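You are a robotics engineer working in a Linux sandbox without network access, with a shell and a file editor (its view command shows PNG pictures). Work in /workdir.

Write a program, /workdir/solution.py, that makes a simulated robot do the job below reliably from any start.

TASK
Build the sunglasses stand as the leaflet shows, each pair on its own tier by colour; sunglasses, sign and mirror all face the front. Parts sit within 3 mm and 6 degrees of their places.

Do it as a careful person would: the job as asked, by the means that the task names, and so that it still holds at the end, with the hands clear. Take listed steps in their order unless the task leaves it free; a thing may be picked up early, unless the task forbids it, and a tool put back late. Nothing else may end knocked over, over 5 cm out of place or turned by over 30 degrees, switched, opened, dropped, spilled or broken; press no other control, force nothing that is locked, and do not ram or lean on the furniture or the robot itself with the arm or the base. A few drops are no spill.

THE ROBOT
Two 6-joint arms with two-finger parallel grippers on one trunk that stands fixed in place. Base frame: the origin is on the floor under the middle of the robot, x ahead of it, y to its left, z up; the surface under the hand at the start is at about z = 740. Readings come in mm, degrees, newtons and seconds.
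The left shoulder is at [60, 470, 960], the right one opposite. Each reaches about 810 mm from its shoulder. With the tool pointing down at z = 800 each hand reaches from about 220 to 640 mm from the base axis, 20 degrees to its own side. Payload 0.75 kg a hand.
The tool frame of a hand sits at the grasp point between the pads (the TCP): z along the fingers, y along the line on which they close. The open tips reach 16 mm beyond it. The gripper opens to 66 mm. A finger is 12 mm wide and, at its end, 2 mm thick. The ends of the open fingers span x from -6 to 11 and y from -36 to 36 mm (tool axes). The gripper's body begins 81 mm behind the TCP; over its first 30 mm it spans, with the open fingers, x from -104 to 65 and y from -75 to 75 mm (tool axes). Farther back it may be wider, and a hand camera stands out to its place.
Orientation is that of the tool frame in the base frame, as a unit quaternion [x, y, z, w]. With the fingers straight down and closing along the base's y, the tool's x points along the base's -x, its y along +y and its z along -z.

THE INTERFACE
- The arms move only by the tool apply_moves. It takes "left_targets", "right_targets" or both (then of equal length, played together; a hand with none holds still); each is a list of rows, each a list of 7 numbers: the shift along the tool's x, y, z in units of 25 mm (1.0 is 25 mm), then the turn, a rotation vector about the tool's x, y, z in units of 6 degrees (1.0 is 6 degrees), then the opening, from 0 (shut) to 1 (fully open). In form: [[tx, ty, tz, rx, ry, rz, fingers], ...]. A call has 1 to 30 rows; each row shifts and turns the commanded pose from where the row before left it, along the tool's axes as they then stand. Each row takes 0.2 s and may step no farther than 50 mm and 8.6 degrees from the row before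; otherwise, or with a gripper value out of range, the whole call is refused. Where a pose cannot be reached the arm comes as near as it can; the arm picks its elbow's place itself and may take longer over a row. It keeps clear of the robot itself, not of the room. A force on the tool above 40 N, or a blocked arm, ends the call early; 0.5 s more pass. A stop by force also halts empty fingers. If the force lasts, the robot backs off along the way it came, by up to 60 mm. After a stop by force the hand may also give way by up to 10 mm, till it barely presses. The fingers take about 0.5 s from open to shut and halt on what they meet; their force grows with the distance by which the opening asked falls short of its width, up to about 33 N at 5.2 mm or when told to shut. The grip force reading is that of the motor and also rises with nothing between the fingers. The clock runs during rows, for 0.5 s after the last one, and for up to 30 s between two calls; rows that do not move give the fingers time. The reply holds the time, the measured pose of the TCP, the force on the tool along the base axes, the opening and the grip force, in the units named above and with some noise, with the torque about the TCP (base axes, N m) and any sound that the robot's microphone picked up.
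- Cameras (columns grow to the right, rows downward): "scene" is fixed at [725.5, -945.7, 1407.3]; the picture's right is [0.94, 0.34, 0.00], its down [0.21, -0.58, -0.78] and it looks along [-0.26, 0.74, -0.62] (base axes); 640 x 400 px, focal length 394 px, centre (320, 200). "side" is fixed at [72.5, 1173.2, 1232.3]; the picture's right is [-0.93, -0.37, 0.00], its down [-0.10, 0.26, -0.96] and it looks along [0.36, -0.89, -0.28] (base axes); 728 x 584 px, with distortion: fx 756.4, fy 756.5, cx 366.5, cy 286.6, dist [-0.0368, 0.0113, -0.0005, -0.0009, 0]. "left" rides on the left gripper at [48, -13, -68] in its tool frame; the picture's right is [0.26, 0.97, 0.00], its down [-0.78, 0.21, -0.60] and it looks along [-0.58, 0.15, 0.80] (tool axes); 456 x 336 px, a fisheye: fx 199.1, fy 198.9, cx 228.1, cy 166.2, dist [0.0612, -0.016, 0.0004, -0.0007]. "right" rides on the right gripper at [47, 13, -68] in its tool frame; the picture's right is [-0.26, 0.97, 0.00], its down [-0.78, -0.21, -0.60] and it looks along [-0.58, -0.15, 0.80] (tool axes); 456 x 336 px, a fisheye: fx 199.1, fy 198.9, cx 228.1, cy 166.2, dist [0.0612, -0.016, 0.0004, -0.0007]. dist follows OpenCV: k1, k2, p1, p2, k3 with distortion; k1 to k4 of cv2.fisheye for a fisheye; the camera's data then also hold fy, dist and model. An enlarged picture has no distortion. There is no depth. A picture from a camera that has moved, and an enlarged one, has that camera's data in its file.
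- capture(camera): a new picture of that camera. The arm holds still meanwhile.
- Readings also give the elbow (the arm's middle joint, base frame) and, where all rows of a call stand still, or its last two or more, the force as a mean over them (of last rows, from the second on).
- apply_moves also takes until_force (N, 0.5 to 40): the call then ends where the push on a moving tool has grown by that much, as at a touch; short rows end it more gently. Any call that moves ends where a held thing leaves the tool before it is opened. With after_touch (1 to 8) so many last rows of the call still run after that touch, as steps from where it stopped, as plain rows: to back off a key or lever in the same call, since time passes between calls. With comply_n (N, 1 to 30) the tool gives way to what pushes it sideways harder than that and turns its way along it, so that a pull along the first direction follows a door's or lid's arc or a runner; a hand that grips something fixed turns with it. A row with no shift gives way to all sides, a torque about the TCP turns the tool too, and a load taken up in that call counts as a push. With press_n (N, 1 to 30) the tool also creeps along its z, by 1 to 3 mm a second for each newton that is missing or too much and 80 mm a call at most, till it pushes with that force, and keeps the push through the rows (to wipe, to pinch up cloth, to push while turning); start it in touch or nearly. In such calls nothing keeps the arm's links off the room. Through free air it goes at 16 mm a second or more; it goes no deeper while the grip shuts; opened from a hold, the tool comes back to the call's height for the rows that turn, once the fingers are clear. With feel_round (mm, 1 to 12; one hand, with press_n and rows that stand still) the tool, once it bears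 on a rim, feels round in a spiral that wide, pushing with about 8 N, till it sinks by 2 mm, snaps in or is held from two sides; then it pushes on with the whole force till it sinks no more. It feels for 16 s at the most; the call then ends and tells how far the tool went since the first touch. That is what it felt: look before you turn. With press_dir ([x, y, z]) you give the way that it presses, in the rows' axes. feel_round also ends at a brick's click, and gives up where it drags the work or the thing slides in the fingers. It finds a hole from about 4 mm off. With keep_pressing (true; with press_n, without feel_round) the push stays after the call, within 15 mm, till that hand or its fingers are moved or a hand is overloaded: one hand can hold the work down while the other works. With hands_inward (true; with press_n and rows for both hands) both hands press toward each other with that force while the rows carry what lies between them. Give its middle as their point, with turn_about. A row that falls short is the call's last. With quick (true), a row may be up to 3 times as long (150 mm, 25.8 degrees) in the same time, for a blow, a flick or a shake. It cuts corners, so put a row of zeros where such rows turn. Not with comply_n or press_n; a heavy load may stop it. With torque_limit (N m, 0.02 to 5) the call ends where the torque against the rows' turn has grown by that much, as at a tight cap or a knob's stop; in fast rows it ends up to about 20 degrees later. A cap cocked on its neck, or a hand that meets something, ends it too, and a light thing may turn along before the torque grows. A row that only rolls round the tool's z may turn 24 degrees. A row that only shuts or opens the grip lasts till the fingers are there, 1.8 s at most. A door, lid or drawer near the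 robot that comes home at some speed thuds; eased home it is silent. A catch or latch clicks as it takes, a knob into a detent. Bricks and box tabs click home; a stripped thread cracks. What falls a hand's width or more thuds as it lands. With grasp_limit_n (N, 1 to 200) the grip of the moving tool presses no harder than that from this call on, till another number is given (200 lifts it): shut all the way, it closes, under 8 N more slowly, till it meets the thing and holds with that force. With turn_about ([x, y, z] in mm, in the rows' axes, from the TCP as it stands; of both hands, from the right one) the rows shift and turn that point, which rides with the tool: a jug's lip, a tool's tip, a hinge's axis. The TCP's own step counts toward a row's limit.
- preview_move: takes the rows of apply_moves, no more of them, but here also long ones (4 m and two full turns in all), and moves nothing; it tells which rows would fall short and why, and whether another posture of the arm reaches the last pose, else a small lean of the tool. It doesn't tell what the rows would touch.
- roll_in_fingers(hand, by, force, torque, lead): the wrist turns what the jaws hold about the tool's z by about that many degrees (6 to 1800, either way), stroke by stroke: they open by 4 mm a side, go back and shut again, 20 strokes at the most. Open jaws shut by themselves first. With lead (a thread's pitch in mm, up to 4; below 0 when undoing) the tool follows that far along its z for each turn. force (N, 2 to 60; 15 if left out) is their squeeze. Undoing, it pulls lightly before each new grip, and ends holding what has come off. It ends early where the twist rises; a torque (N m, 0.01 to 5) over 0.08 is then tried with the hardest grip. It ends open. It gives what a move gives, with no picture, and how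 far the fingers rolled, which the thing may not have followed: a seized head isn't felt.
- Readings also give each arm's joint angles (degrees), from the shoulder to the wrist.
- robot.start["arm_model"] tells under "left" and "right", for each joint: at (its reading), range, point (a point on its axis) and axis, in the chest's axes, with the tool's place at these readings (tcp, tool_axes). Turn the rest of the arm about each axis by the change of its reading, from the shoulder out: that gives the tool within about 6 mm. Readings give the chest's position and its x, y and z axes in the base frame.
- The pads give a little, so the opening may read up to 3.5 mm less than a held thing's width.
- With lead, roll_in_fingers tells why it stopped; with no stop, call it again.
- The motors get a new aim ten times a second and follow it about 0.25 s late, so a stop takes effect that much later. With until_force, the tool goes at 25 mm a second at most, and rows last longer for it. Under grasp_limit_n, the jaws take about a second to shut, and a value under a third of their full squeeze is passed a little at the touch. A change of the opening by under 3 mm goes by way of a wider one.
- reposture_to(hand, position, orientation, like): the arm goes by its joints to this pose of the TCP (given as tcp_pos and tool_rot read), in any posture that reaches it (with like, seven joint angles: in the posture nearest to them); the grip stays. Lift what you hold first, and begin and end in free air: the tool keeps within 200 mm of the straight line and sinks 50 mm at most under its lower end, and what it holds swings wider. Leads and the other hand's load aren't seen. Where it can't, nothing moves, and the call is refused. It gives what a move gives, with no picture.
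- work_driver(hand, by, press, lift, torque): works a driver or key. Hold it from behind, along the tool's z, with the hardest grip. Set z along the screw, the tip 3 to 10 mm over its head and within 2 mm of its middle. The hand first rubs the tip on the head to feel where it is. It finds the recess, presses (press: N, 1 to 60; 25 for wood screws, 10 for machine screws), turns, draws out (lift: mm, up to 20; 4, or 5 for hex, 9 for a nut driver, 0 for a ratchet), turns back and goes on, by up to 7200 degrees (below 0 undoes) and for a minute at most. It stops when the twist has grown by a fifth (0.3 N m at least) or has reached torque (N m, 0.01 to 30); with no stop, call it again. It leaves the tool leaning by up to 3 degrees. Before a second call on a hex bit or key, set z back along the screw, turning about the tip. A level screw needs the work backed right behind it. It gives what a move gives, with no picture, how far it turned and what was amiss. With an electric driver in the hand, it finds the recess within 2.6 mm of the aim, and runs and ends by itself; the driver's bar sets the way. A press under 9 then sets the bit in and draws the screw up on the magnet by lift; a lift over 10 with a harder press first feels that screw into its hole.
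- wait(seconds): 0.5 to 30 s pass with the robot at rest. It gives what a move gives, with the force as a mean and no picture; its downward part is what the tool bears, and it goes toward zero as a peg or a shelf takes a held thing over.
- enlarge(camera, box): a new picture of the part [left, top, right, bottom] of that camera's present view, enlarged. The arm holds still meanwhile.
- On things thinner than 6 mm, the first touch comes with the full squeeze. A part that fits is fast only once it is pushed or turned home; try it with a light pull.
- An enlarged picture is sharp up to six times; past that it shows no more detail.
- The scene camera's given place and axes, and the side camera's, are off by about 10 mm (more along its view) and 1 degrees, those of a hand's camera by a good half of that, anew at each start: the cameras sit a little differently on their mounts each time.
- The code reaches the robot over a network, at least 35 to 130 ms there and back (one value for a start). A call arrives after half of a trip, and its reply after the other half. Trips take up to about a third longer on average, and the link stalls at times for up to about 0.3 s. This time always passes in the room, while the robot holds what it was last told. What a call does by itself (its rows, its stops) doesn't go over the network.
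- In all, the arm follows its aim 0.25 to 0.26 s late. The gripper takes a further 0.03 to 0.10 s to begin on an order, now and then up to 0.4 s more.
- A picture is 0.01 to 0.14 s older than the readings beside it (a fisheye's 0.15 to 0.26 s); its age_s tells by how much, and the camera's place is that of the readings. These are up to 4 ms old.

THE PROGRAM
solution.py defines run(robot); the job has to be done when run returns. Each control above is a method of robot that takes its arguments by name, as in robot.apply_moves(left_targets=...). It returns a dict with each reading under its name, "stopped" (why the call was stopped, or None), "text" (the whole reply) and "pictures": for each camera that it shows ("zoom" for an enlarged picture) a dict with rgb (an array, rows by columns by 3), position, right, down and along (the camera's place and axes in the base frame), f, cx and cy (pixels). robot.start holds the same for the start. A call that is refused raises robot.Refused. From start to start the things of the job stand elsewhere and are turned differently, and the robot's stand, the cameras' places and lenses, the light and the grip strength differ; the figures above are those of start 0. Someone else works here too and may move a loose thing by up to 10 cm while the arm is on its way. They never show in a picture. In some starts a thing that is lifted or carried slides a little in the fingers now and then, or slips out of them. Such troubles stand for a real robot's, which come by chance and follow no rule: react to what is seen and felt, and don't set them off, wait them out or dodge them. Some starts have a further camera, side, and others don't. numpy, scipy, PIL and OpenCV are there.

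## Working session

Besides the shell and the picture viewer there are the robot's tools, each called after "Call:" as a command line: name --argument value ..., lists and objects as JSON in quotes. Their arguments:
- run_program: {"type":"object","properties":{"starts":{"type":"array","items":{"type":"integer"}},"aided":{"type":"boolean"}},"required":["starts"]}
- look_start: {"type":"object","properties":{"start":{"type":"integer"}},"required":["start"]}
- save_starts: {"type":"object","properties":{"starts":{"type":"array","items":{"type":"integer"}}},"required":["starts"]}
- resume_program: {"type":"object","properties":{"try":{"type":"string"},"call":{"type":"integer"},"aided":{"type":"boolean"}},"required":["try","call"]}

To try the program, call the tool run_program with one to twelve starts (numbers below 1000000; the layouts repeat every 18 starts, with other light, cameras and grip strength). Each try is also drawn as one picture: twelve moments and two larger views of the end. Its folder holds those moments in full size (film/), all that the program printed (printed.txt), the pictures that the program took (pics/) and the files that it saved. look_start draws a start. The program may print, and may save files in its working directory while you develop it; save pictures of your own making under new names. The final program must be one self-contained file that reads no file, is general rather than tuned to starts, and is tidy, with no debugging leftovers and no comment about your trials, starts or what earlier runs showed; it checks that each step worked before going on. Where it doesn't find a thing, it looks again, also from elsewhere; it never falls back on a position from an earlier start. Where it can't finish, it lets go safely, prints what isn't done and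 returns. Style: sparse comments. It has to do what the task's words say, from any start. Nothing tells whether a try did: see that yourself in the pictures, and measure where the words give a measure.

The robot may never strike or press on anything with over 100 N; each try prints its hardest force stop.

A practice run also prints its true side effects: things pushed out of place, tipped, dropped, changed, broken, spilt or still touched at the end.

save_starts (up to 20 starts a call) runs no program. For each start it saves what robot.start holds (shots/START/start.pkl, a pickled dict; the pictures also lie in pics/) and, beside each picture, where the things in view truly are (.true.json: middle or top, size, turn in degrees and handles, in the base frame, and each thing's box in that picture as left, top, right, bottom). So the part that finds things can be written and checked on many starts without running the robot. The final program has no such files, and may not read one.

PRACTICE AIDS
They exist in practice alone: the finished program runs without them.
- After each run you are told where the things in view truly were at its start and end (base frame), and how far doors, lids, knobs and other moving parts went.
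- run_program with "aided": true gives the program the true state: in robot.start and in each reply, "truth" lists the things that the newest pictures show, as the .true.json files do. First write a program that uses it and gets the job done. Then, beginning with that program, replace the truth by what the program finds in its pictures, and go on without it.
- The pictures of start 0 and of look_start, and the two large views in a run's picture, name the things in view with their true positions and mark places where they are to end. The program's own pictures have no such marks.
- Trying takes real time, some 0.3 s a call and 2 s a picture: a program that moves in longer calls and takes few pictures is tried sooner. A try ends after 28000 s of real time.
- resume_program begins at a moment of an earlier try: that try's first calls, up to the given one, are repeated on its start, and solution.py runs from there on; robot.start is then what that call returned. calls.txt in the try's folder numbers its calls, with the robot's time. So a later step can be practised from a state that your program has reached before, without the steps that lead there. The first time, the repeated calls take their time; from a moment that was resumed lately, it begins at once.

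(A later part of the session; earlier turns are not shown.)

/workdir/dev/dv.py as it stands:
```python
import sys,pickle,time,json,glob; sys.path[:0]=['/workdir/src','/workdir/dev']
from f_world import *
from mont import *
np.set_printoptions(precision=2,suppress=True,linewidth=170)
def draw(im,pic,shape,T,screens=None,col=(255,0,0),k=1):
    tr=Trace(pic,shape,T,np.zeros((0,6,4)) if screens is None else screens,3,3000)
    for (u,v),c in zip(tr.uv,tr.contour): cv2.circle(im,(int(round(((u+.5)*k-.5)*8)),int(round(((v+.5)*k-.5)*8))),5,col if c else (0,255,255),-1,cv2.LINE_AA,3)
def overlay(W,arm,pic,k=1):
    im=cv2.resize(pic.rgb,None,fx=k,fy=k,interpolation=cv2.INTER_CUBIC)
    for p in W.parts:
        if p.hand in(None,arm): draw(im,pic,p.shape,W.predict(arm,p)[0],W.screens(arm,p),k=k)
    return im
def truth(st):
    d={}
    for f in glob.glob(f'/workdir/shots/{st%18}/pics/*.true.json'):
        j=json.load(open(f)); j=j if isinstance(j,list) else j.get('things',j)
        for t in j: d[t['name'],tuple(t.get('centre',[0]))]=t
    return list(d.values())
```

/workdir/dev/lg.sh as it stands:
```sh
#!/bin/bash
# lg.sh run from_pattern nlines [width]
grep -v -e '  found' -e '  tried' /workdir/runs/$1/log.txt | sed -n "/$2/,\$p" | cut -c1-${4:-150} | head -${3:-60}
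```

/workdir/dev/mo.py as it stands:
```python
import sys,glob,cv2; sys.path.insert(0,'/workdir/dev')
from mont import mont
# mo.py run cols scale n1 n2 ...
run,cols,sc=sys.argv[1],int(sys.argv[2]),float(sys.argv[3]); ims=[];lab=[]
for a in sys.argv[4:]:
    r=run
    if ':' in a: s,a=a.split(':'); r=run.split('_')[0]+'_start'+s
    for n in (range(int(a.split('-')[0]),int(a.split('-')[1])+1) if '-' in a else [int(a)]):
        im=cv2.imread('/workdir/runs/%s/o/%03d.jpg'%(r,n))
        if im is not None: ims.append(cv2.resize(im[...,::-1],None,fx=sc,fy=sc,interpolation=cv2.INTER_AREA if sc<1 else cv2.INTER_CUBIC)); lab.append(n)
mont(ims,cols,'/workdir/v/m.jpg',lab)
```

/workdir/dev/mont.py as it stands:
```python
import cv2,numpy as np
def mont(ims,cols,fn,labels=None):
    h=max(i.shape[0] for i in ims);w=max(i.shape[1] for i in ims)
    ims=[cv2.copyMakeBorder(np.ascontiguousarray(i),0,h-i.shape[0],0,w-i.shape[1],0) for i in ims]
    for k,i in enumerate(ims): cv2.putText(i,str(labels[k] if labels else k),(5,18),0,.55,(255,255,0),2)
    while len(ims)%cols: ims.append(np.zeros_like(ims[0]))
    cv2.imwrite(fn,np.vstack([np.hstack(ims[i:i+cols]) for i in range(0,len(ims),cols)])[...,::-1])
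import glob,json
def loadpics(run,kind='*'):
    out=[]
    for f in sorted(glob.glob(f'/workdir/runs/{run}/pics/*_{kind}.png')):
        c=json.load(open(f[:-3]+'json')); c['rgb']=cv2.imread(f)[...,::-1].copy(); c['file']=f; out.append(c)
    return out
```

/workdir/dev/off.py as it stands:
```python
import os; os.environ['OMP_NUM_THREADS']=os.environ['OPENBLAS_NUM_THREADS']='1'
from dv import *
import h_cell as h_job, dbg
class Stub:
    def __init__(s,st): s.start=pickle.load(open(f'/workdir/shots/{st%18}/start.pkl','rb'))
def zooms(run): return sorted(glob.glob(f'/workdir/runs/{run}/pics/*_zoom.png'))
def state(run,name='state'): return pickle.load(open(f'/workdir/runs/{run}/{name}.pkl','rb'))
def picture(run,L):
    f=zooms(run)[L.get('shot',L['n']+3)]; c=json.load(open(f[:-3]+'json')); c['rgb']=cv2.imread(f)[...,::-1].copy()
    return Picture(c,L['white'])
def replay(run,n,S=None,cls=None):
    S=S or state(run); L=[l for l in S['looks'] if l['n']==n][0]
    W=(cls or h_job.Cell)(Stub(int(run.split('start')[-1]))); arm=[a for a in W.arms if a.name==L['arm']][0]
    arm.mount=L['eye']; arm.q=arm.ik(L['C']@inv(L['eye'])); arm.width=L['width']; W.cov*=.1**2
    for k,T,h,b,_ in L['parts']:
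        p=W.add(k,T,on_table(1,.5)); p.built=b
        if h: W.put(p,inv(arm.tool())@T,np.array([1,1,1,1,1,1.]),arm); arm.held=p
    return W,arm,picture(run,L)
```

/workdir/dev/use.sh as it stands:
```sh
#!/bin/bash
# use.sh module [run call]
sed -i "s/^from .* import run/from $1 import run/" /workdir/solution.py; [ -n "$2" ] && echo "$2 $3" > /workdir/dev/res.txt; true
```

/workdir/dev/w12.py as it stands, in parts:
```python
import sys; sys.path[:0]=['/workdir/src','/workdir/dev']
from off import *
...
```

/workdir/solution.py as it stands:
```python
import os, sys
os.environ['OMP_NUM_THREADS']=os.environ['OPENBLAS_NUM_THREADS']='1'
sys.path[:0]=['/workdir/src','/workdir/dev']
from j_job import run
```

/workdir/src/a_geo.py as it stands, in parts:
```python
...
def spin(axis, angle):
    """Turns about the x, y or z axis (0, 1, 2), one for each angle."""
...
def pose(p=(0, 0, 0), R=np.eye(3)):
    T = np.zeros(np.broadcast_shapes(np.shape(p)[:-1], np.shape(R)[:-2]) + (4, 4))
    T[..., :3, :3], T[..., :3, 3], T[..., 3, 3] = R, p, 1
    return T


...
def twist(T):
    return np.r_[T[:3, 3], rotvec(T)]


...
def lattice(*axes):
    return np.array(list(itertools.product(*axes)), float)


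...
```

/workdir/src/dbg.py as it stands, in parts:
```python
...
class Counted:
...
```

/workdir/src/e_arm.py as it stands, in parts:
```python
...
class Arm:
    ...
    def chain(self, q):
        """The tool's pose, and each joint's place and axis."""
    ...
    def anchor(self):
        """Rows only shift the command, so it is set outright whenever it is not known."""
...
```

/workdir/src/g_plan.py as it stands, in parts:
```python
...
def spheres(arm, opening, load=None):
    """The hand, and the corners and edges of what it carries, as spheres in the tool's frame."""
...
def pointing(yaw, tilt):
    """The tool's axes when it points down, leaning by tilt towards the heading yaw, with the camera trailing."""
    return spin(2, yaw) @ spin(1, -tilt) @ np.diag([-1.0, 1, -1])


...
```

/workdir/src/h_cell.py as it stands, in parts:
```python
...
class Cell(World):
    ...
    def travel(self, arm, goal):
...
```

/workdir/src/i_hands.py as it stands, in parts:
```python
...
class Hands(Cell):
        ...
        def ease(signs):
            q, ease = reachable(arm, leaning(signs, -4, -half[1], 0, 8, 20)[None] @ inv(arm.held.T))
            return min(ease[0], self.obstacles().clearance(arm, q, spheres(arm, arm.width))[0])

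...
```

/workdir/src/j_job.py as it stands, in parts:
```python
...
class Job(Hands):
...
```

```bash
cd /workdir; for r in 15 1 0; do echo == $r; grep -E 'GRASP|RESULT|try |TROUBLE|SITE|SHIFT|DRAW|forget|REPLY|HOLDER' runs/019_start$r/log.txt | cut -c1-120 | head -48; done
```

```text
== 15
  67 SITE [360. -50.] -92.77826198208932 349.2579103113642
  68 SHIFT teal sunglasses [328.5  69.8] [364.1 464. ] 12
  68 GRASP teal sunglasses left 11 [328.5  69.8 740.1] tilt 0.0
  97 SHIFT pink sunglasses [486.3  65.7] [598.4 396.7] 26
  97 GRASP pink sunglasses left 35 [486.3  65.7 740.1] tilt 9.0
 125 SHIFT post [477.2 -51.6] [ 559.2 -197.3] 15
 125 GRASP post right 56 [477.2 -51.6 740. ] tilt -9.0
 148 GRASP plinth right 16 [610.1 -62.7 739.9] tilt 45.0
 180 SITE [361.8 -55.2] -96.0388061073502 201.17874575754198
 180 GRASP sign left 11 [466.2 258.9 758. ] tilt 0.0
 222   try 0 height 10.5 seen [-0.2  3.6 10.6  0.6 -3.6 -0.1]
 248   try 1 height 4.5 seen [ 0.7 -0.3 -0.3  0.3 -0.5 -0.5]
 250   RESULT sign 1 [ 0.6 -0.1 -0.8  0.6 -0.8 -0.3]
 251 GRASP beam right 34 [ 356.8 -170.3  739.9] tilt 0.0
 287   try 0 height 34.7 seen [-0.3  0.3 -0.4 -0.3  0.  -0.1]
 289   RESULT beam 0 [-0.2  0.1 -0.2 -0.5  0.  -0.2]
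 291 GRASP temple bar right 11 [ 522.1 -337.6  740. ] tilt 0.0
 318   try 0 height 2.6 seen [-0.4  0.1  1.6  0.3  0.3 -0.1]
 320   RESULT temple bar 0 [-0.6 -0.2 -0.9 -0.  -1.   0.1]
 322 GRASP grooved bar right 11 [ 425.5 -529.   740. ] tilt 0.0
 349   try 0 height 3.6 seen [-1.4  0.6  0.3 -0.   0.1  0.3]
 352   RESULT grooved bar 0 [-1.3  0.7  0.3  0.8 -0.2  0.3]
 353 GRASP yellow sunglasses left 35 [299.9 254.3 740. ] tilt 9.0
 385   try 0 height -0.4 seen [-0.1 -0.6  0.2 -0.2  0.  -0.2]
 388   RESULT yellow sunglasses 0 [ 1.2 -0.6  0.1  0.1  0.4  0.1]
 389 GRASP post right 11 [ 561.5 -195.7  740.1] tilt 0.0
 423   try 0 height 13.5 seen [-1.6  1.8 13.4  0.3  0.3  0.2]
 439   try 1 height 13.8 seen [-1.8  2.  13.7  0.4  0.4  0.1]
 454   try 2 height 9.0 seen [-0.7  1.5  0.4  0.1 -0.1 -0. ]
 457   RESULT post 2 [-0.8 -0.4  0.8 -0.7 -0.  -0. ]
 458 GRASP beam right 12 [ 370.7 -265.   740. ] tilt 9.0
 487   try 0 height 33.3 seen [-0.3  0.8 -0.5  0.3  0.2 -0.1]
 491   RESULT beam 0 [-0.4  0.1 -0.6  0.8  0.  -0.3]
 493 GRASP temple bar right 12 [ 607.9 -467.6  740. ] tilt 9.0
 523   try 0 height 4.3 seen [-1.2  0.4  0.1  0.7 -0.8  0. ]
 526   RESULT temple bar 0 [-0.8 -0.  -0.7  0.3 -1.2 -0.4]
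 527 GRASP grooved bar right 15 [ 690.1 -217.4  739.9] tilt 36.0
 554   try 0 height 6.1 seen [-2.9 -1.2  2.9 -0.1  0.9 -0.1]
 558   RESULT grooved bar 0 [-0.8  4.   1.8 -0.3  0.7 -1. ]
 559 GRASP teal sunglasses left 35 [366.3 463.8 740. ] tilt 9.0
 579 TROUBLE the grooved bar does not show
== 1
  66 SITE [360. -50.] -67.76394580986816 350.25176634416874
  67 SHIFT post [291.4 -48.9] [336.7 276.5] 11
  67 GRASP post left 11 [291.4 -48.9 740. ] tilt 0.0
  96 SHIFT beam [ 362.  -157.5] [ 346.7 -576.5] 32
  96 GRASP beam right 34 [ 362.  -157.5  740. ] tilt 0.0
 120 GRASP plinth right 12 [457.7 -36.2 739.9] tilt 9.0
 145 SITE [351.3 -44.7] -68.62005557678626 250.16824614736944
 145 GRASP sign left 10 [579.3 342.8 757.9] tilt -9.0
 193   try 0 height 5.2 seen [-0.  -0.4  2.5  0.  -0.1  0.2]
 196   RESULT sign 0 [-0.5 -0.6  1.5 -0.5  0.4  0.6]
 198 GRASP beam right 34 [ 347.2 -577.1  740. ] tilt 0.0
 230   try 0 height 33.2 seen [ 0.   1.1 -0.  -0.2  0.2  0. ]
 233   RESULT beam 0 [ 0.2  1.  -1.  -0.   1.1 -0.5]
 234 GRASP temple bar right 12 [ 605.7 -359.1  740. ] tilt 9.0
 262   try 0 height 2.7 seen [-1.6 -0.4 -0.3  0.1  0.3 -0.2]
 265   RESULT temple bar 0 [-0.9 -0.1 -0.5 -1.  -0.3 -0.9]
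 266 GRASP grooved bar right 16 [ 730.8 -384.2  740. ] tilt 45.0
 299   try 0 height 9.0 seen [-2.1  1.6  7.1  0.4 -0.5 -0.4]
 318   try 1 height 2.6 seen [-1.9  1.2 -1.1  0.3  0.3  0.3]
 322   RESULT grooved bar 1 [-1.7  1.2 -0.3 -0.3  0.3  0. ]
 323 GRASP yellow sunglasses left 10 [395.7 405.3 740. ] tilt -9.0
 360   try 0 height 1.5 seen [ 0.2  0.6  1.   0.3 -0.3 -0.1]
 364   RESULT yellow sunglasses 0 [ 1.8  1.   1.2 -0.1  0.5  0.1]
 365 GRASP post right 11 [ 415.6 -272.2  740.1] tilt 0.0
 395   try 0 height 13.3 seen [-1.2  0.8 12.6 -0.   0.4 -0. ]
 420   try 1 height 9.3 seen [-0.7  0.4  1.5 -0.3  0.1  0. ]
 424   RESULT post 1 [-0.2 -0.3  0.3  0.2 -0.3  0.3]
 426 GRASP beam right 34 [ 347.2 -205.8  739.9] tilt 0.0
 459   try 0 height 31.8 seen [-0.8  1.2 -0.1  0.2  0.1  0. ]
 462   RESULT beam 0 [-0.4  0.7 -0.7  0.2  0.6  0.1]
 464 GRASP temple bar right 13 [ 546.  -394.1  740. ] tilt 18.0
 495   try 0 height 2.5 seen [-0.5 -1.  -0.4  0.2  0.1 -0.4]
 500   RESULT temple bar 0 [-0.5 -0.3  0.  -0.9 -0.1 -0.4]
 501 DRAW grooved bar [640.1 -51.1 739.9] [-6.4  6.4 15. ] [-109.4  -11.2   -0. ] 38.300945862091936
 521   forget grooved bar [534.4 -71.1 740. ]
 522 DRAW grooved bar [ 612.8 -197.5  740. ] [-6.4  6.4 15. ] [-44.8 -22.1  -0. ] 12.051831746780632
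 536   forget grooved bar [ 564.9 -221.1  740.1]
 536 DRAW grooved bar [633.  -50.1 739.9] [-6.4  6.4 15. ] [-88.7 -65.   -0. ] 35.11010030156531
 542 TROUBLE out of the right arm's reach
 752 DRAW grooved bar [638.7 -49.  739.8] [-6.4  6.4 15. ] [-88.9 -64.7  -0. ] 32.561501327910236
 763 TROUBLE out of the right arm's reach
 971 DRAW grooved bar [642.4 -47.3 739.6] [-6.4  6.4 15. ] [-89.  -64.6  -0. ] 33.56063756470182
 983 TROUBLE out of the right arm's reach
1202 DRAW grooved bar [644.9 -45.4 739.6] [-6.4  6.4 15. ] [-89.  -64.6  -0. ] 34.891800498273774
1213 TROUBLE out of the right arm's reach
1428 DRAW grooved bar [648.5 -42.9 739.5] [-6.4  6.4 15. ] [-89.  -64.6  -0. ] 36.85194229361359
1438 TROUBLE out of the right arm's reach
1649 DRAW grooved bar [650.4 -41.  739.5] [-6.4  6.4 15. ] [-89.  -64.7  -0. ] 37.979814645288734
== 0
  86 SITE [360. -20.] 69.94104264572061 377.6915150694872
  87 SHIFT post [290.6 -41.8] [ 584.9 -176.4] 11
  87 GRASP post right 35 [290.6 -41.8 740. ] tilt 9.0
 116 SHIFT teal sunglasses [352.   70.9] [359.7 415. ] 11
 116 GRASP teal sunglasses left 11 [352.   70.9 740. ] tilt 0.0
 144 GRASP plinth right 11 [ 437.1 -116.3  740. ] tilt 0.0
 175 SITE [355.3 -18.1] 68.1750230324377 279.8880828302151
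 175 GRASP sign left 15 [530.2 279.4 757.8] tilt 36.0
 223   try 0 height 4.4 seen [ 0.4 -1.2  2.2 -0.1  1.1 -0.2]
 226   RESULT sign 0 [-0.5 -1.   0.8  0.   0.9 -0.1]
 227 GRASP beam right 12 [ 301.8 -456.6  740. ] tilt 9.0
 233   forget beam [ 301.8 -456.6  740. ]
 234 TROUBLE the beam is not where it was
 236 GRASP beam right 11 [ 338.6 -505.4  740. ] tilt 0.0
 241   forget beam [ 338.6 -505.4  740. ]
 241 TROUBLE the beam is not where it was
 243 GRASP beam right 38 [ 337.3 -313.5  740. ] tilt 36.0
 270   try 0 height 33.5 seen [ 0.2 -0.4 23.5  0.1  0.3  0.2]
 288   try 1 height 31.5 seen [-0.4 -0.4 21.1  0.4  0.1  0.3]
 306   try 2 height 30.3 seen [-0.6 -0.3 24.1 -0.3  0.5  0.5]
 321   try 3 height 30.6 seen [-0.5 -0.4 20.9  0.5  0.2  0.2]
 337   try 4 height 29.9 seen [-0.2 -0.3 22.6  0.2 -0.1  0.8]
 355   try 5 height 30.7 seen [-0.4 -0.2 25.6  0.2  0.2  0.8]
 357 TROUBLE the beam does not go in
```

```bash
cd /workdir; dev/lg.sh 019_start1 ' 266 GRASP' 62 170 | sed 's/ s[0-9.]*\]/]/g'
```

```text
 266 GRASP grooved bar right 16 [ 730.8 -384.2  740. ] tilt 45.0
 269 L49 r gbar[0.63 0.58 0.94 n419]
 272 L50 r gbar[0.61 0.57 0.90 n393]
 272   at grip [-0.8  0.2  3.2]
 273   at grip [-0.6 -0.6  1.3]
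 274   at grip [-0.5 -0.8 -0.1]
 275   width 23.5 24
 278 L51 r gbar[0.60 0.56 0.79 n406]
 278   held [-0.2  0.1  0.4  0.   0.   0.2]
 283 L52 r gbar[0.51 0.39 0.88 n401] beam[0.58 0.36 0.98 n327] !sign[0.00 0.00 0.00 n0] plinth[0.55 0.47 0.87 n170] beam[0.47 0.37 0.97 n107]
 285   carry   [ 1.6 -0.4 -0.6 -0.1 -0.1 -0.3] [-4.1 -3.1  2.3]
 286   carry   [ 0.7 -0.5  0.1 -0.  -0.2 -0.2] [-1.2 -2.8  1.5]
 287 L53 r gbar[0.54 0.50 0.86 n400] beam[0.64 0.52 0.98 n96] !sign[0.12 0.19 0.35 n57] plinth[0.55 0.41 0.94 n132]
 287 CHECKPOINT 196 enter
 288   carry   [-0.4 -0.4  0.8  0.2 -0.1  0. ] [-3.2 -1.   1.8]
 289   carry   [-0.8 -1.3  0.5 -0.   0.   0.1] [-2.2 -1.8  1.8]
 291   carry   [-0.9 -1.2  0.5 -0.   0.   0.1] [-2.8 -2.   2. ]
 292   carry   [-0.9 -0.9  0.5 -0.   0.   0.1] [-4.2 -4.5  2.1]
 293   carry   [-1.1 -0.6 -0.2 -0.   0.   0.1] [-4.8 -2.9  2.8]
 295   carry   [-0.7 -0.1 -0.   0.   0.1  0.1] [ 5.3  4.  -2.7]
 296   carry   [-0.6 -0.2  0.1  0.   0.1  0. ] [ 3.8  4.  -3. ]
 298   carry T [-1.9  2.1  6.   0.4  0.8 -0.4] [-5.  -5.7 11.2]
 299 L54 r gbar[0.54 0.50 0.87 n399] beam[0.70 0.53 0.97 n81] plinth[0.56 0.53 0.90 n131] !sign[0.15 0.22 0.34 n52]
 299   try 0 height 9.0 seen [-2.1  1.6  7.1  0.4 -0.5 -0.4]
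 301   carry   [-0.3  2.6  0.1  0.6  0.1 -0. ] [ 1.9  3.4 -4. ]
 303 L55 r gbar[0.56 0.52 0.86 n400] beam[0.60 0.39 0.98 n332] !sign[0.00 0.00 0.00 n0] plinth[0.56 0.44 0.83 n178]
 306   carry   [ 2.2  0.5 -0.8 -0.1 -0.1 -0.1] [-3.6 -2.7  1.6]
 308   carry   [ 1.1  0.2 -0.2 -0.1  0.   0.1] [-3.2 -2.7  2.4]
 308 L56 r gbar[0.54 0.50 0.88 n399] beam[0.76 0.52 0.97 n104] !sign[0.09 0.14 0.29 n56] plinth[0.50 0.25 0.92 n144]
 308 CHECKPOINT 211 enter
 310   carry   [ 1.2 -0.5 -0.2 -0.2  0.1  0. ] [-3.9 -4.1  2.5]
 311   carry   [ 1.1 -0.2 -0.1 -0.2  0.1  0. ] [-2.8 -2.7  2.7]
 312   carry   [ 1.   0.1 -0.1 -0.1  0.  -0.1] [-2.7 -2.9  2.5]
 312   carry   [ 0.9  0.2 -0.1 -0.1  0.  -0.1] [-3.4 -3.5  2. ]
 313   carry   [ 0.1 -0.1 -0.1 -0.   0.  -0. ] [-3.2 -3.8  1.5]
 315   carry T [-0.3  0.  -0.4 -0.1  0.1 -0.2] [-3.1 -3.3  1.9]
 316   carry T [-1.1  0.7  2.4  0.2  0.2  0. ] [-4.6 -4.5  6.1]
 318 L57 r gbar[0.54 0.49 0.89 n389] beam[0.70 0.54 0.98 n100] !sign[0.11 0.20 0.24 n56] plinth[0.53 0.52 0.87 n116]
 318   try 1 height 2.6 seen [-1.9  1.2 -1.1  0.3  0.3  0.3]
 319   released [ 0.5  1.1 -0.6 -0.1 -0.   0. ]
 321   raised [ 0.6  0.9 -0.6 -0.4  0.   0.2]
 322 L58 r gbar[0.58 0.56 0.91 n419] beam[0.77 0.45 0.93 n28] sign[0.40 0.41 0.33 n86] plinth[0.46 0.41 0.91 n153]
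 322   RESULT grooved bar 1 [-1.7  1.2 -0.3 -0.3  0.3  0. ]
 323 CHECKPOINT 224 yellow sunglasses
 323 GRASP yellow sunglasses left 10 [395.7 405.3 740. ] tilt -9.0
 329 L59 l yellow[0.48 0.37 0.91 n500] holder[0.39 0.29 0.88 n154]
 331 L60 l yellow[0.54 0.54 0.74 n324] holder[0.44 0.44 0.92 n63]
 332   at grip [ 1.2 -1.6  0.1]
 333   at grip [ 0.7  0.1 -0.2]
 334   width 5.2 6
 336 L61 l yellow[0.62 0.54 0.84 n117] holder[0.38 0.29 0.88 n156] mirror[0.74 0.55 0.82 n52] !pink[0.00 0.00 0.00 n0]
 336   held [ 0.1  0.3 -0.6  0.6 -2.   0.5]
 342 L62 l yellow[0.62 0.34 0.72 n170] gbar[0.61 0.58 0.93 n462] beam[0.58 0.46 0.87 n174] plinth[0.54 0.50 0.78 n146] tbar[0.61 0.50 0.98 n281] 
 344   carry   [ 0.4  0.4  1.4 -0.   0.1  0.2] [  6.1 -12.5  -0.5]
 346   carry   [ 1.5 -0.4  1.4 -0.2 -0.3  0. ] [-0.4 -0.9  1.9]
 347 L63 l yellow[0.74 0.47 0.92 n127] gbar[0.58 0.48 0.83 n126] plinth[0.56 0.50 0.91 n295] beam[0.61 0.52 0.98 n227] sign[0.80 0.57 0.96 n116] 
 348 CHECKPOINT 240 enter
 349   carry   [ 0.1 -0.3  0.8 -0.   0.3  0.1] [ 0.8 -2.1  1.9]
 350   carry   [-0.4 -0.9 -2.2 -0.  -0.  -0.3] [ 1.  -2.8  1.5]
 351   carry   [-1.6 -0.1 -2.   0.1  0.4 -0.1] [-4.7  8.1 -1.7]
 352   carry   [ 1.2  0.2  0.7  0.1 -0.2  0.1] [ 0.1 -1.1 -4.6]
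 354   carry   [-0.4 -0.2  1.3 -0.1 -0.   0.1] [  5.3 -10.6  -1.9]
```

```bash
cd /workdir; python dev/mo.py 019_start1 2 1.3 55 56 57 58
```

```text
(no output)
```

View /workdir/v/m.jpg

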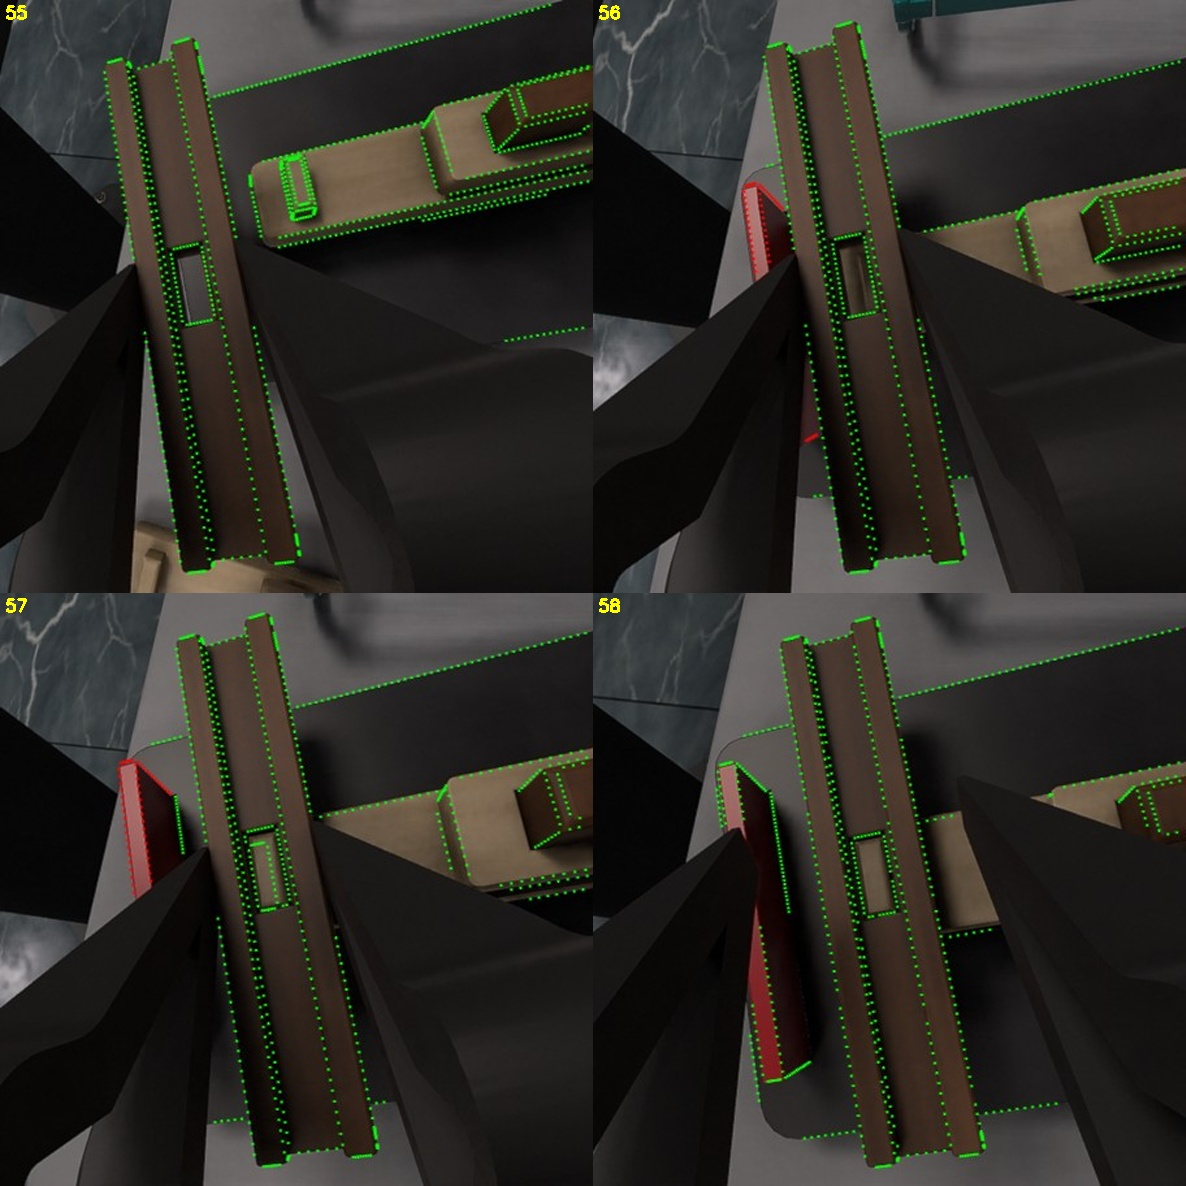

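```bash
cd /workdir; dev/lg.sh 019_start15 ' 389 GRASP' 80 130 | sed 's/ s[0-9.]*\]/]/g' | sed -n '8,52p'; echo; dev/lg.sh 019_start15 ' 527 GRASP' 50 150 | sed 's/ s[0-9.]*\]/]/g' | sed -n '9,40p'
```

```text
 411 L74 r post[0.58 0.53 0.89 n209] plinth[0.59 0.48 0.94 n183] yellow[0.56 0.47 0.85 n164] beam[0.68 0.34 0.98 n2
 413   carry   [ 0.4  0.8 -0.9 -0.   0.  -0.5] [ 5.4  9.7 -2.3]
 414   carry   [ 0.7  1.2 -1.   0.1  0.  -0.2] [-2.1 -1.8  1. ]
 415 L75 r post[0.59 0.53 0.86 n209] plinth[0.63 0.50 0.98 n94] yellow[0.53 0.52 0.84 n226] beam[0.87 0.50 0.95 n42
 415 CHECKPOINT 277 enter
 416   carry   [ 0.3  1.5 -0.6  0.1 -0.   0.3] [-0.5  0.3  1.6]
 417   carry   [-0.4  0.8 -0.3  0.1  0.1  0.1] [0.9 1.2 1.9]
 418   carry   [ 0.9 -1.1 -1.5 -0.3 -0.2 -0.2] [ 0.2 -1.   1.3]
 419   carry   [ 0.2 -0.5 -0.1 -0.1 -0.2  0. ] [ 0.6  0.7 -3.4]
 422   carry T [-1.5  1.1  5.5  0.4  0.5  0.1] [-4.9 -4.9  7.2]
 423 L76 r post[0.57 0.52 0.90 n207] plinth[0.65 0.50 0.97 n90] yellow[0.54 0.51 0.92 n155] beam[0.87 0.50 0.95 n42
 423   try 0 height 13.5 seen [-1.6  1.8 13.4  0.3  0.3  0.2]
 425   carry   [-0.1 -1.  -1.  -0.1  0.  -0. ] [ 1.   1.4 -3.8]
 427 L77 r post[0.56 0.50 0.88 n207] plinth[0.59 0.45 0.98 n183] yellow[0.56 0.48 0.88 n182] beam[0.69 0.33 0.97 n2
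 429   carry   [ 0.2 -0.   0.1  0.1  0.   0. ] [ 6.9  8.4 -1.5]
 430   carry   [-0.7 -0.2  0.6  0.2  0.2  0.1] [-0.6 -0.3  1.2]
 431 L78 r post[0.59 0.53 0.87 n207] plinth[0.60 0.50 0.98 n96] yellow[0.54 0.41 0.90 n237] beam[0.82 0.50 0.95 n52
 431 CHECKPOINT 289 enter
 432   carry   [-0.2 -0.1  0.7  0.2  0.2  0.1] [0.8 0.4 0.8]
 433   carry   [ 0.8 -1.2 -1.6 -0.3 -0.3 -0.1] [-1.7 -1.8  1.2]
 434   carry   [ 1.7 -0.  -1.4 -0.1 -0.3  0. ] [ 4.4  4.2 -2.9]
 435   carry   [ 0.6  0.5 -0.1  0.1 -0.2 -0.2] [ 0.8  0.1 -3.4]
 436   carry   [-0.6 -0.1  0.6 -0.   0.2 -0.3] [ 0.6  2.  -3.7]
 438   carry T [-1.7  1.   5.8  0.2  0.5 -0.1] [-2.2 -2.7  7.8]
 439 L79 r post[0.56 0.53 0.87 n207] plinth[0.65 0.50 0.97 n90] yellow[0.54 0.50 0.91 n161] beam[0.87 0.50 0.95 n42
 439   try 1 height 13.8 seen [-1.8  2.  13.7  0.4  0.4  0.1]
 441   carry   [-0.3 -0.2  0.3  0.  -0.   0.2] [ 0.9  0.9 -3.6]
 443 L80 r post[0.56 0.52 0.84 n207] plinth[0.59 0.47 0.96 n182] yellow[0.55 0.48 0.86 n188] beam[0.68 0.35 0.97 n2
 445   carry   [-0.2  0.3 -0.3 -0.   0.2 -0.2] [ 6.3  8.7 -2.2]
 446   carry   [ 0.9  0.3 -0.3  0.  -0.  -0.1] [-1.3 -2.9  0.7]
 447 L81 r post[0.58 0.54 0.80 n208] plinth[0.53 0.50 0.98 n94] yellow[0.54 0.53 0.83 n227] beam[0.84 0.50 0.95 n52
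 447 CHECKPOINT 302 enter
 448   carry   [ 1.  -0.   1.2  0.1  0.   0.2] [1.6 1.  0.8]
 449   carry   [ 0.5  0.1  0.8 -0.  -0.1  0.1] [0.9 0.5 1.6]
 450   carry T [ 0.  -0.6  1.   0.1  0.   0.1] [1.3 0.8 1.5]
 451   carry T [-0.7  0.2  3.5 -0.   0.1 -0.1] [ 0.2 -0.8  8.5]
 454 L82 r post[0.53 0.48 0.85 n207] plinth[0.63 0.50 0.97 n86] yellow[0.72 0.59 0.95 n110] beam[0.88 0.50 0.95 n30
 454   try 2 height 9.0 seen [-0.7  1.5  0.4  0.1 -0.1 -0. ]
 455   released [-0.7 -0.2 -0.6  0.2 -0.2 -0. ]
 456   raised [-0.7 -0.4 -0.7  0.  -0.2 -0.1]
 457 L83 r post[0.52 0.46 0.96 n180] plinth[0.61 0.50 0.98 n91] yellow[0.71 0.56 0.97 n91] beam[0.87 0.50 0.95 n42 
 457   RESULT post 2 [-0.8 -0.4  0.8 -0.7 -0.  -0. ]
 458 CHECKPOINT 312 beam
 458 GRASP beam right 12 [ 370.7 -265.   740. ] tilt 9.0
 461 L84 r beam[0.63 0.53 0.99 n468] beam[0.66 0.48 0.99 n239]

 541   carry   [-0.4 -1.3 -0.5  0.2 -0.2  0.1] [-3.6 -4.5 -0.6]
 542   carry   [-0.5  0.2 -0.6  0.2 -0.  -0.1] [-0.8 -0.3  0.9]
 543 L102 r gbar[0.61 0.59 0.86 n384] beam[0.44 0.42 0.96 n76] post[0.50 0.39 0.90 n53] !gbar[0.00 0.00 0.00 n0] yellow[0.53 0.40 
 543 CHECKPOINT 377 enter
 545   carry   [-1.   0.6  0.4  0.2 -0.  -0.1] [0.1 0.4 2.9]
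 546   carry   [ 0.1  0.6  0.8  0.2 -0.  -0.2] [0.1 0.2 2.5]
 548   carry T [-1.   0.6  3.1  0.1  0.4 -0.3] [-0.3  0.5  4.9]
 550   carry T [-3.6 -2.7  6.2  0.   0.7 -0.2] [-2.8 -1.7  8.4]
 554 L103 r gbar[0.63 0.61 0.91 n384] beam[0.40 0.28 0.85 n64] !post[0.12 0.26 0.92 n28] !gbar[0.00 0.00 0.00 n0] yellow[0.48 0.47
 554   try 0 height 6.1 seen [-2.9 -1.2  2.9 -0.1  0.9 -0.1]
 556   released [-0.2 -0.5 -0.4  0.1 -0.  -0.1]
 557   raised [ 0.  -1.6  0.7  0.5  0.3 -0.1]
 558 L104 r gbar[0.37 0.31 0.91 n196] beam[0.70 0.50 0.83 n41] !post[0.64 0.47 0.75 n14] !gbar[0.00 0.00 0.00 n0] yellow[0.58 0.52
 558   RESULT grooved bar 0 [-0.8  4.   1.8 -0.3  0.7 -1. ]
 559 CHECKPOINT 387 teal sunglasses
 559 GRASP teal sunglasses left 35 [366.3 463.8 740. ] tilt 9.0
 566 L105 l teal[0.47 0.42 0.78 n500]
 568 L106 l teal[0.48 0.34 0.84 n380]
 569   at grip [-0.9  0.1 -0.2]
 571   width 5.3 6
 573 L107 l teal[0.53 0.41 0.58 n215]
 573   held [ 1.3  0.2  2.1  0.5 -0.8  0.5]
 578 L108 l teal[0.48 0.44 0.75 n213] !gbar[0.29 0.17 0.78 n363] beam[0.45 0.43 0.99 n248] post[0.47 0.46 0.70 n100] gbar[0.80 0.5
 579 TROUBLE the grooved bar does not show
```

```bash
cd /workdir; python dev/mo.py 019_start15 3 0.9 102 104 108; ls runs/019_start15/film | tail -4
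```

```text
08_296s.png
09_371s.png
10_458s.png
11_551s.png
```

View /workdir/v/m.jpg

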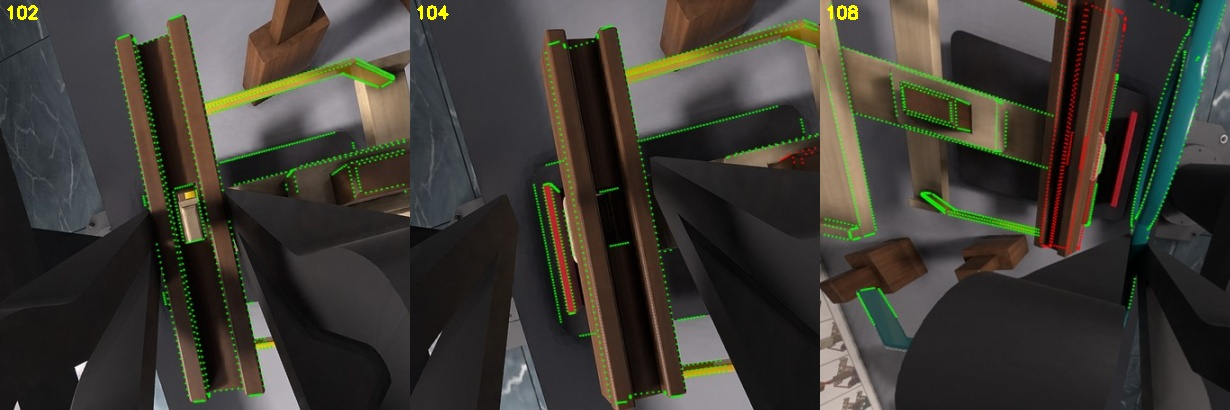

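```bash
cd /workdir
cat > dev/x4.py <<'E'
from j_job import *
import pickle,re
def run(robot):
    robot=dbg.Counted(robot); job=Job(robot); out=[]; rng=np.random.default_rng(int(os.getcwd().split('start')[-1]))
    for arm in job.arms: job.travel(arm,arm.home)
    for arm in job.arms:
        job.travel(arm,arm.ik(pose((400,arm.side*100,980),pointing(-arm.side*30,0)))); arm.anchor()
        T0=arm.fk(arm.command); n=0
        while n<110:
            T=pose((rng.uniform(170,340),arm.side*rng.uniform(-150,500),rng.uniform(770,1130)),pointing(rng.uniform(-100,100),rng.uniform(-10,55))@spin(2,rng.choice([0,0,90,-90,180])))
            q=arm.ik(T)
            if arm.ease(q)<3 or norm(T[:2,3]-arm.shoulder[:2])<190: continue
            n+=1
            r=robot.preview_move(**{arm.name+'_targets':[[*(twist(inv(T0)@T)/[25,25,25,6,6,6]),1.0]]})
            out.append((arm.name,T,q,r['text']))
        job.travel(arm,arm.home)
    pickle.dump(out,open('prev.pkl','wb'))
import os
E
dev/use.sh x4
```

```text
(no output)
```

Call:
run_program --starts '[0]'

```text
start 0: the program ran to its end; ended at 39 s after 230 calls; force stops 0; side effects: none; picture: runs/020_start0/film.png
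truly, at the start (base frame, mm): stand plinth middle [432.0, -114.0, 777.0], turned 70.0 degrees; tier beam middle [685.0, -315.0, 752.0], turned -149.0 degrees; grooved bar middle [727.0, -490.0, 747.0], turned -98.0 degrees; temple bar middle [511.0, -484.0, 748.0], turned -90.0 degrees; show sunglasses middle [337.0, 263.0, 762.0], turned -73.0 degrees; stand post middle [311.0, -253.0, 786.0], turned 85.0 degrees; tier beam middle [334.0, -310.0, 752.0], turned -89.0 degrees; grooved bar middle [480.0, -278.0, 747.0], turned 46.0 degrees; temple bar middle [555.0, -509.0, 748.0], turned 90.0 degrees; show sunglasses middle [348.0, 71.0, 761.0], turned -99.0 degrees; stand post middle [287.0, -41.0, 786.0], turned -117.0 degrees; tier beam middle [299.0, -452.0, 752.0], turned 156.0 degrees; grooved bar middle [678.0, -131.0, 747.0], turned 77.0 degrees; temple bar middle [623.0, -507.0, 748.0], turned -94.0 degrees; show sunglasses middle [490.0, 115.0, 763.0], turned -97.0 degrees; stand post middle [586.0, -17.0, 786.0], turned 136.0 degrees
truly, at the end (base frame, mm): stand plinth middle [432.0, -114.0, 777.0], turned 70.0 degrees; tier beam middle [685.0, -315.0, 752.0], turned -149.0 degrees; grooved bar middle [727.0, -490.0, 747.0], turned -98.0 degrees; temple bar middle [511.0, -484.0, 748.0], turned -90.0 degrees; show sunglasses middle [337.0, 263.0, 762.0], turned -73.0 degrees; stand post middle [311.0, -253.0, 786.0], turned 85.0 degrees; tier beam middle [334.0, -310.0, 752.0], turned -89.0 degrees; grooved bar middle [480.0, -278.0, 747.0], turned 46.0 degrees; temple bar middle [555.0, -509.0, 748.0], turned 90.0 degrees; show sunglasses middle [348.0, 71.0, 761.0], turned -99.0 degrees; stand post middle [287.0, -41.0, 786.0], turned -117.0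 degrees; tier beam middle [299.0, -452.0, 752.0], turned 156.0 degrees; grooved bar middle [678.0, -131.0, 747.0], turned 77.0 degrees; temple bar middle [623.0, -507.0, 748.0], turned -94.0 degrees; show sunglasses middle [490.0, 115.0, 763.0], turned -97.0 degrees; stand post middle [586.0, -17.0, 786.0], turned 136.0 degrees
```

View /workdir/runs/019_start15/film/11_551s.png

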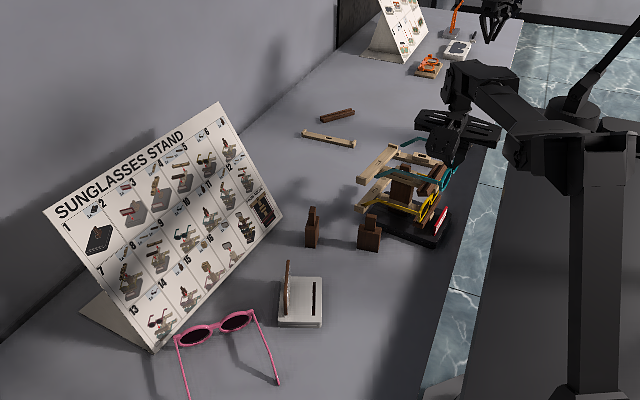

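```bash
cd /workdir; cat > dev/w13.py <<'E'
import sys; sys.path[:0]=['/workdir/src','/workdir/dev']
from off import *
from g_plan import *
import collections,re
D=pickle.load(open('/workdir/runs/020_start0/prev.pkl','rb'))
print(collections.Counter(re.sub(r'[-\d.]+','#',d[3])[:230] for d in D).most_common(6))
A={n:Arm(Stub(0),n) for n in('left','right')}
rows=[]
for n,T,q,t in D:
    a=A[n]; b=spheres(a,66); p=app(T,b[:,:3]); i=(p[:,0]-b[:,3]).argmin(); w=a.chain(q)[1][3]
    rows.append((p[i,0]-b[i,3],n[0],'body' in t,p[i].round(),w.round(),T[:3,3].round(),q.round(),re.findall(r'short by [\d.]+',t)))
for r in sorted(rows,key=lambda r:r[0]):
    if r[2] and r[0]>70 or not r[2] and r[0]<40: print(round(r[0]),*r[1:])
S=state('019_start0')
m=S['moves'][-12]; a=A['right']; T=a.fk(m['q']); b=spheres(a,24); p=app(T,b[:,:3]); i=(p[:,0]-b[:,3]).argmin(); print('FAIL',p[i],b[i],a.chain(m['q'])[1][3],T[:3,3],m['q'])
E
OMP_NUM_THREADS=1 python dev/w13.py | cut -c1-200 | head -70
```

```text
[('every row is in reach', 193), ('left hand would fall short: row # (row #: joint # at its end (# is at the shoulder); short by # mm and # degrees; another posture of the arm reaches the last pose)',
10 r False [  50. -155. 1008.] [  43. -156. 1015.] [ 185. -142.  875.] [  93.   12.  128.  -59.   57. -141.] ['short by 56.0']
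17 r False [  57.  -66. 1159.] [  50.  -68. 1165.] [ 195.  -33. 1033.] [ 91.  10.  95. -51.  71.   4.] []
29 l False [  69.  301. 1119.] [  64.  303. 1127.] [177. 257. 969.] [-89. -32. 145.  42.  57. -87.] []
72 r True [ 102. -239.  854.] [ 122. -238.  960.] [ 208. -342.  812.] [ 75.  14. 144. -41.  57. -21.] ['short by 45.0']
78 r True [  96. -220.  925.] [ 130. -275. 1025.] [ 173. -217.  839.] [ 70.  -6. 149. -20.  18.  35.] ['short by 34.0']
88 l True [106. -39. 932.] [ 160.  -72. 1033.] [174.  -5. 845.] [ -80.   48.   58.    7.   92. -159.] ['short by 20.0']
94 l True [124. 108. 970.] [ 212.   86. 1027.] [183.  99. 829.] [-68.  24. 104.  -7.  59. 140.] ['short by 14.0']
98 l True [116.   9. 917.] [ 175.  -10. 1019.] [174. -10. 819.] [ -77.   37.   81.   -0.   61. -135.] ['short by 48.0']
101 l True [119. -16. 898.] [ 181.  -11. 1000.] [179.  -5. 800.] [-76.  40.  81.  -0.  61.  -6.] ['short by 58.0']
102 l True [120. 319. 884.] [179. 380. 966.] [180. 241. 823.] [ -37.    3.  163. -113.   37.  160.] ['short by 49.0']
107 l True [125. -70. 924.] [ 176.  -72. 1031.] [195. -78. 832.] [ -78.   49.   57.    5.   71. -152.] ['short by 30.0']
127 l True [144.  39. 816.] [186. -46. 915.] [204.  93. 773.] [-76.  56.  68.  15.  99. -72.] ['short by 32.0']
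130 r True [148.  99. 872.] [205. 100. 976.] [214. 103. 776.] [ 76.  64.  38.  -2.  77. 150.] ['short by 44.0']
FAIL [184.8   19.29 886.79] [ -80.   16. -130.   30.] [220.26  24.14 987.96] [317.1 -17.8 818.4] [ 72.02  45.2   72.88 -34.25  69.18 -71.82]
```

```bash
cd /workdir; cat > dev/w13.py <<'E'
import sys; sys.path[:0]=['/workdir/src','/workdir/dev']
from off import *
from g_plan import *
import collections,re
D=pickle.load(open('/workdir/runs/020_start0/prev.pkl','rb'))
A={n:Arm(Stub(0),n) for n in('left','right')}
P=[];L=[];S=[]
for n,T,q,t in D:
    if 'body' not in t and 'every' not in t: print(t[:120]); continue
    a=A[n]; b=spheres(a,66); pl=a.chain(q)[1]; P.append(np.r_[np.c_[app(T,b[:,:3]),b[:,3]],np.c_[np.linspace(pl[3],pl[2],5),[38]*5]]); L.append('body' in t); S.append(float((re.findall(r'short by ([\d.]+)',t)or[0])[0]))
P=np.array(P);L=np.array(L);S=np.array(S); res=[]
for bx,by,bz in lattice(range(100,200,5),(250,300,350,400,450,500,600),range(880,1020,10)):
    out=np.stack([P[...,0]-bx,abs(P[...,1])-by,P[...,2]-bz],-1); g=(norm(np.maximum(out,0),axis=-1)+np.minimum(out.max(-1),0)-P[...,3]).min(1)
    res.append((((g<0)!=L).sum(),(L&(g>0)).sum(),bx,by,bz,np.sort(g[L])[-3:],np.sort(g[~L])[:3]))
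for r in sorted(res,key=lambda r:r[:2])[:6]: print(r)
print(L.sum(),len(L))
E
OMP_NUM_THREADS=1 python dev/w13.py | cut -c1-200 | sed 's/np\.\(int\|float\)64//g' | tail -14
```

```text
left hand would fall short: row 1 (row 1: joint 6 at its end (1 is at the shoulder); short by 27.0 mm and 27.0 degrees; 
left hand would fall short: row 1 (row 1: joint 6 at its end (1 is at the shoulder); short by 42.0 mm and 28.0 degrees; 
left hand would fall short: row 1 (row 1: joint 6 at its end (1 is at the shoulder); short by 19.0 mm and 9.0 degrees; a
left hand would fall short: row 1 (row 1: joint 6 at its end (1 is at the shoulder); short by 16.0 mm and 14.0 degrees; 
left hand would fall short: row 1 (row 1: joint 6 at its end (1 is at the shoulder); short by 55.0 mm and 25.0 degrees; 
left hand would fall short: row 1 (row 1: joint 6 at its end (1 is at the shoulder); short by 39.0 mm and 29.0 degrees; 
left hand would fall short: row 1 (row 1: joint 6 at its end (1 is at the shoulder); short by 19.0 mm and 14.0 degrees; 
((3), (1), (135.0), (250.0), (880.0), array([-4.92, -3.43, 12.74]), array([-2.74, -1.45,  3.63]))
((3), (1), (135.0), (250.0), (890.0), array([-7.38, -4.92, 11.98]), array([-8.98, -1.45,  0.64]))
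((3), (2), (130.0), (250.0), (890.0), array([-2.98,  0.08, 16.96]), array([-8.98,  3.55,  5.64]))
((3), (2), (130.0), (300.0), (890.0), array([-3.  ,  0.08, 16.96]), array([-8.98,  2.16,  3.55]))
((3), (2), (130.0), (350.0), (890.0), array([-3.  ,  0.08, 16.96]), array([-8.98,  2.16,  3.55]))
((3), (2), (130.0), (400.0), (890.0), array([-3.  ,  0.08, 16.96]), array([-8.98,  2.16,  3.55]))
13 206
```

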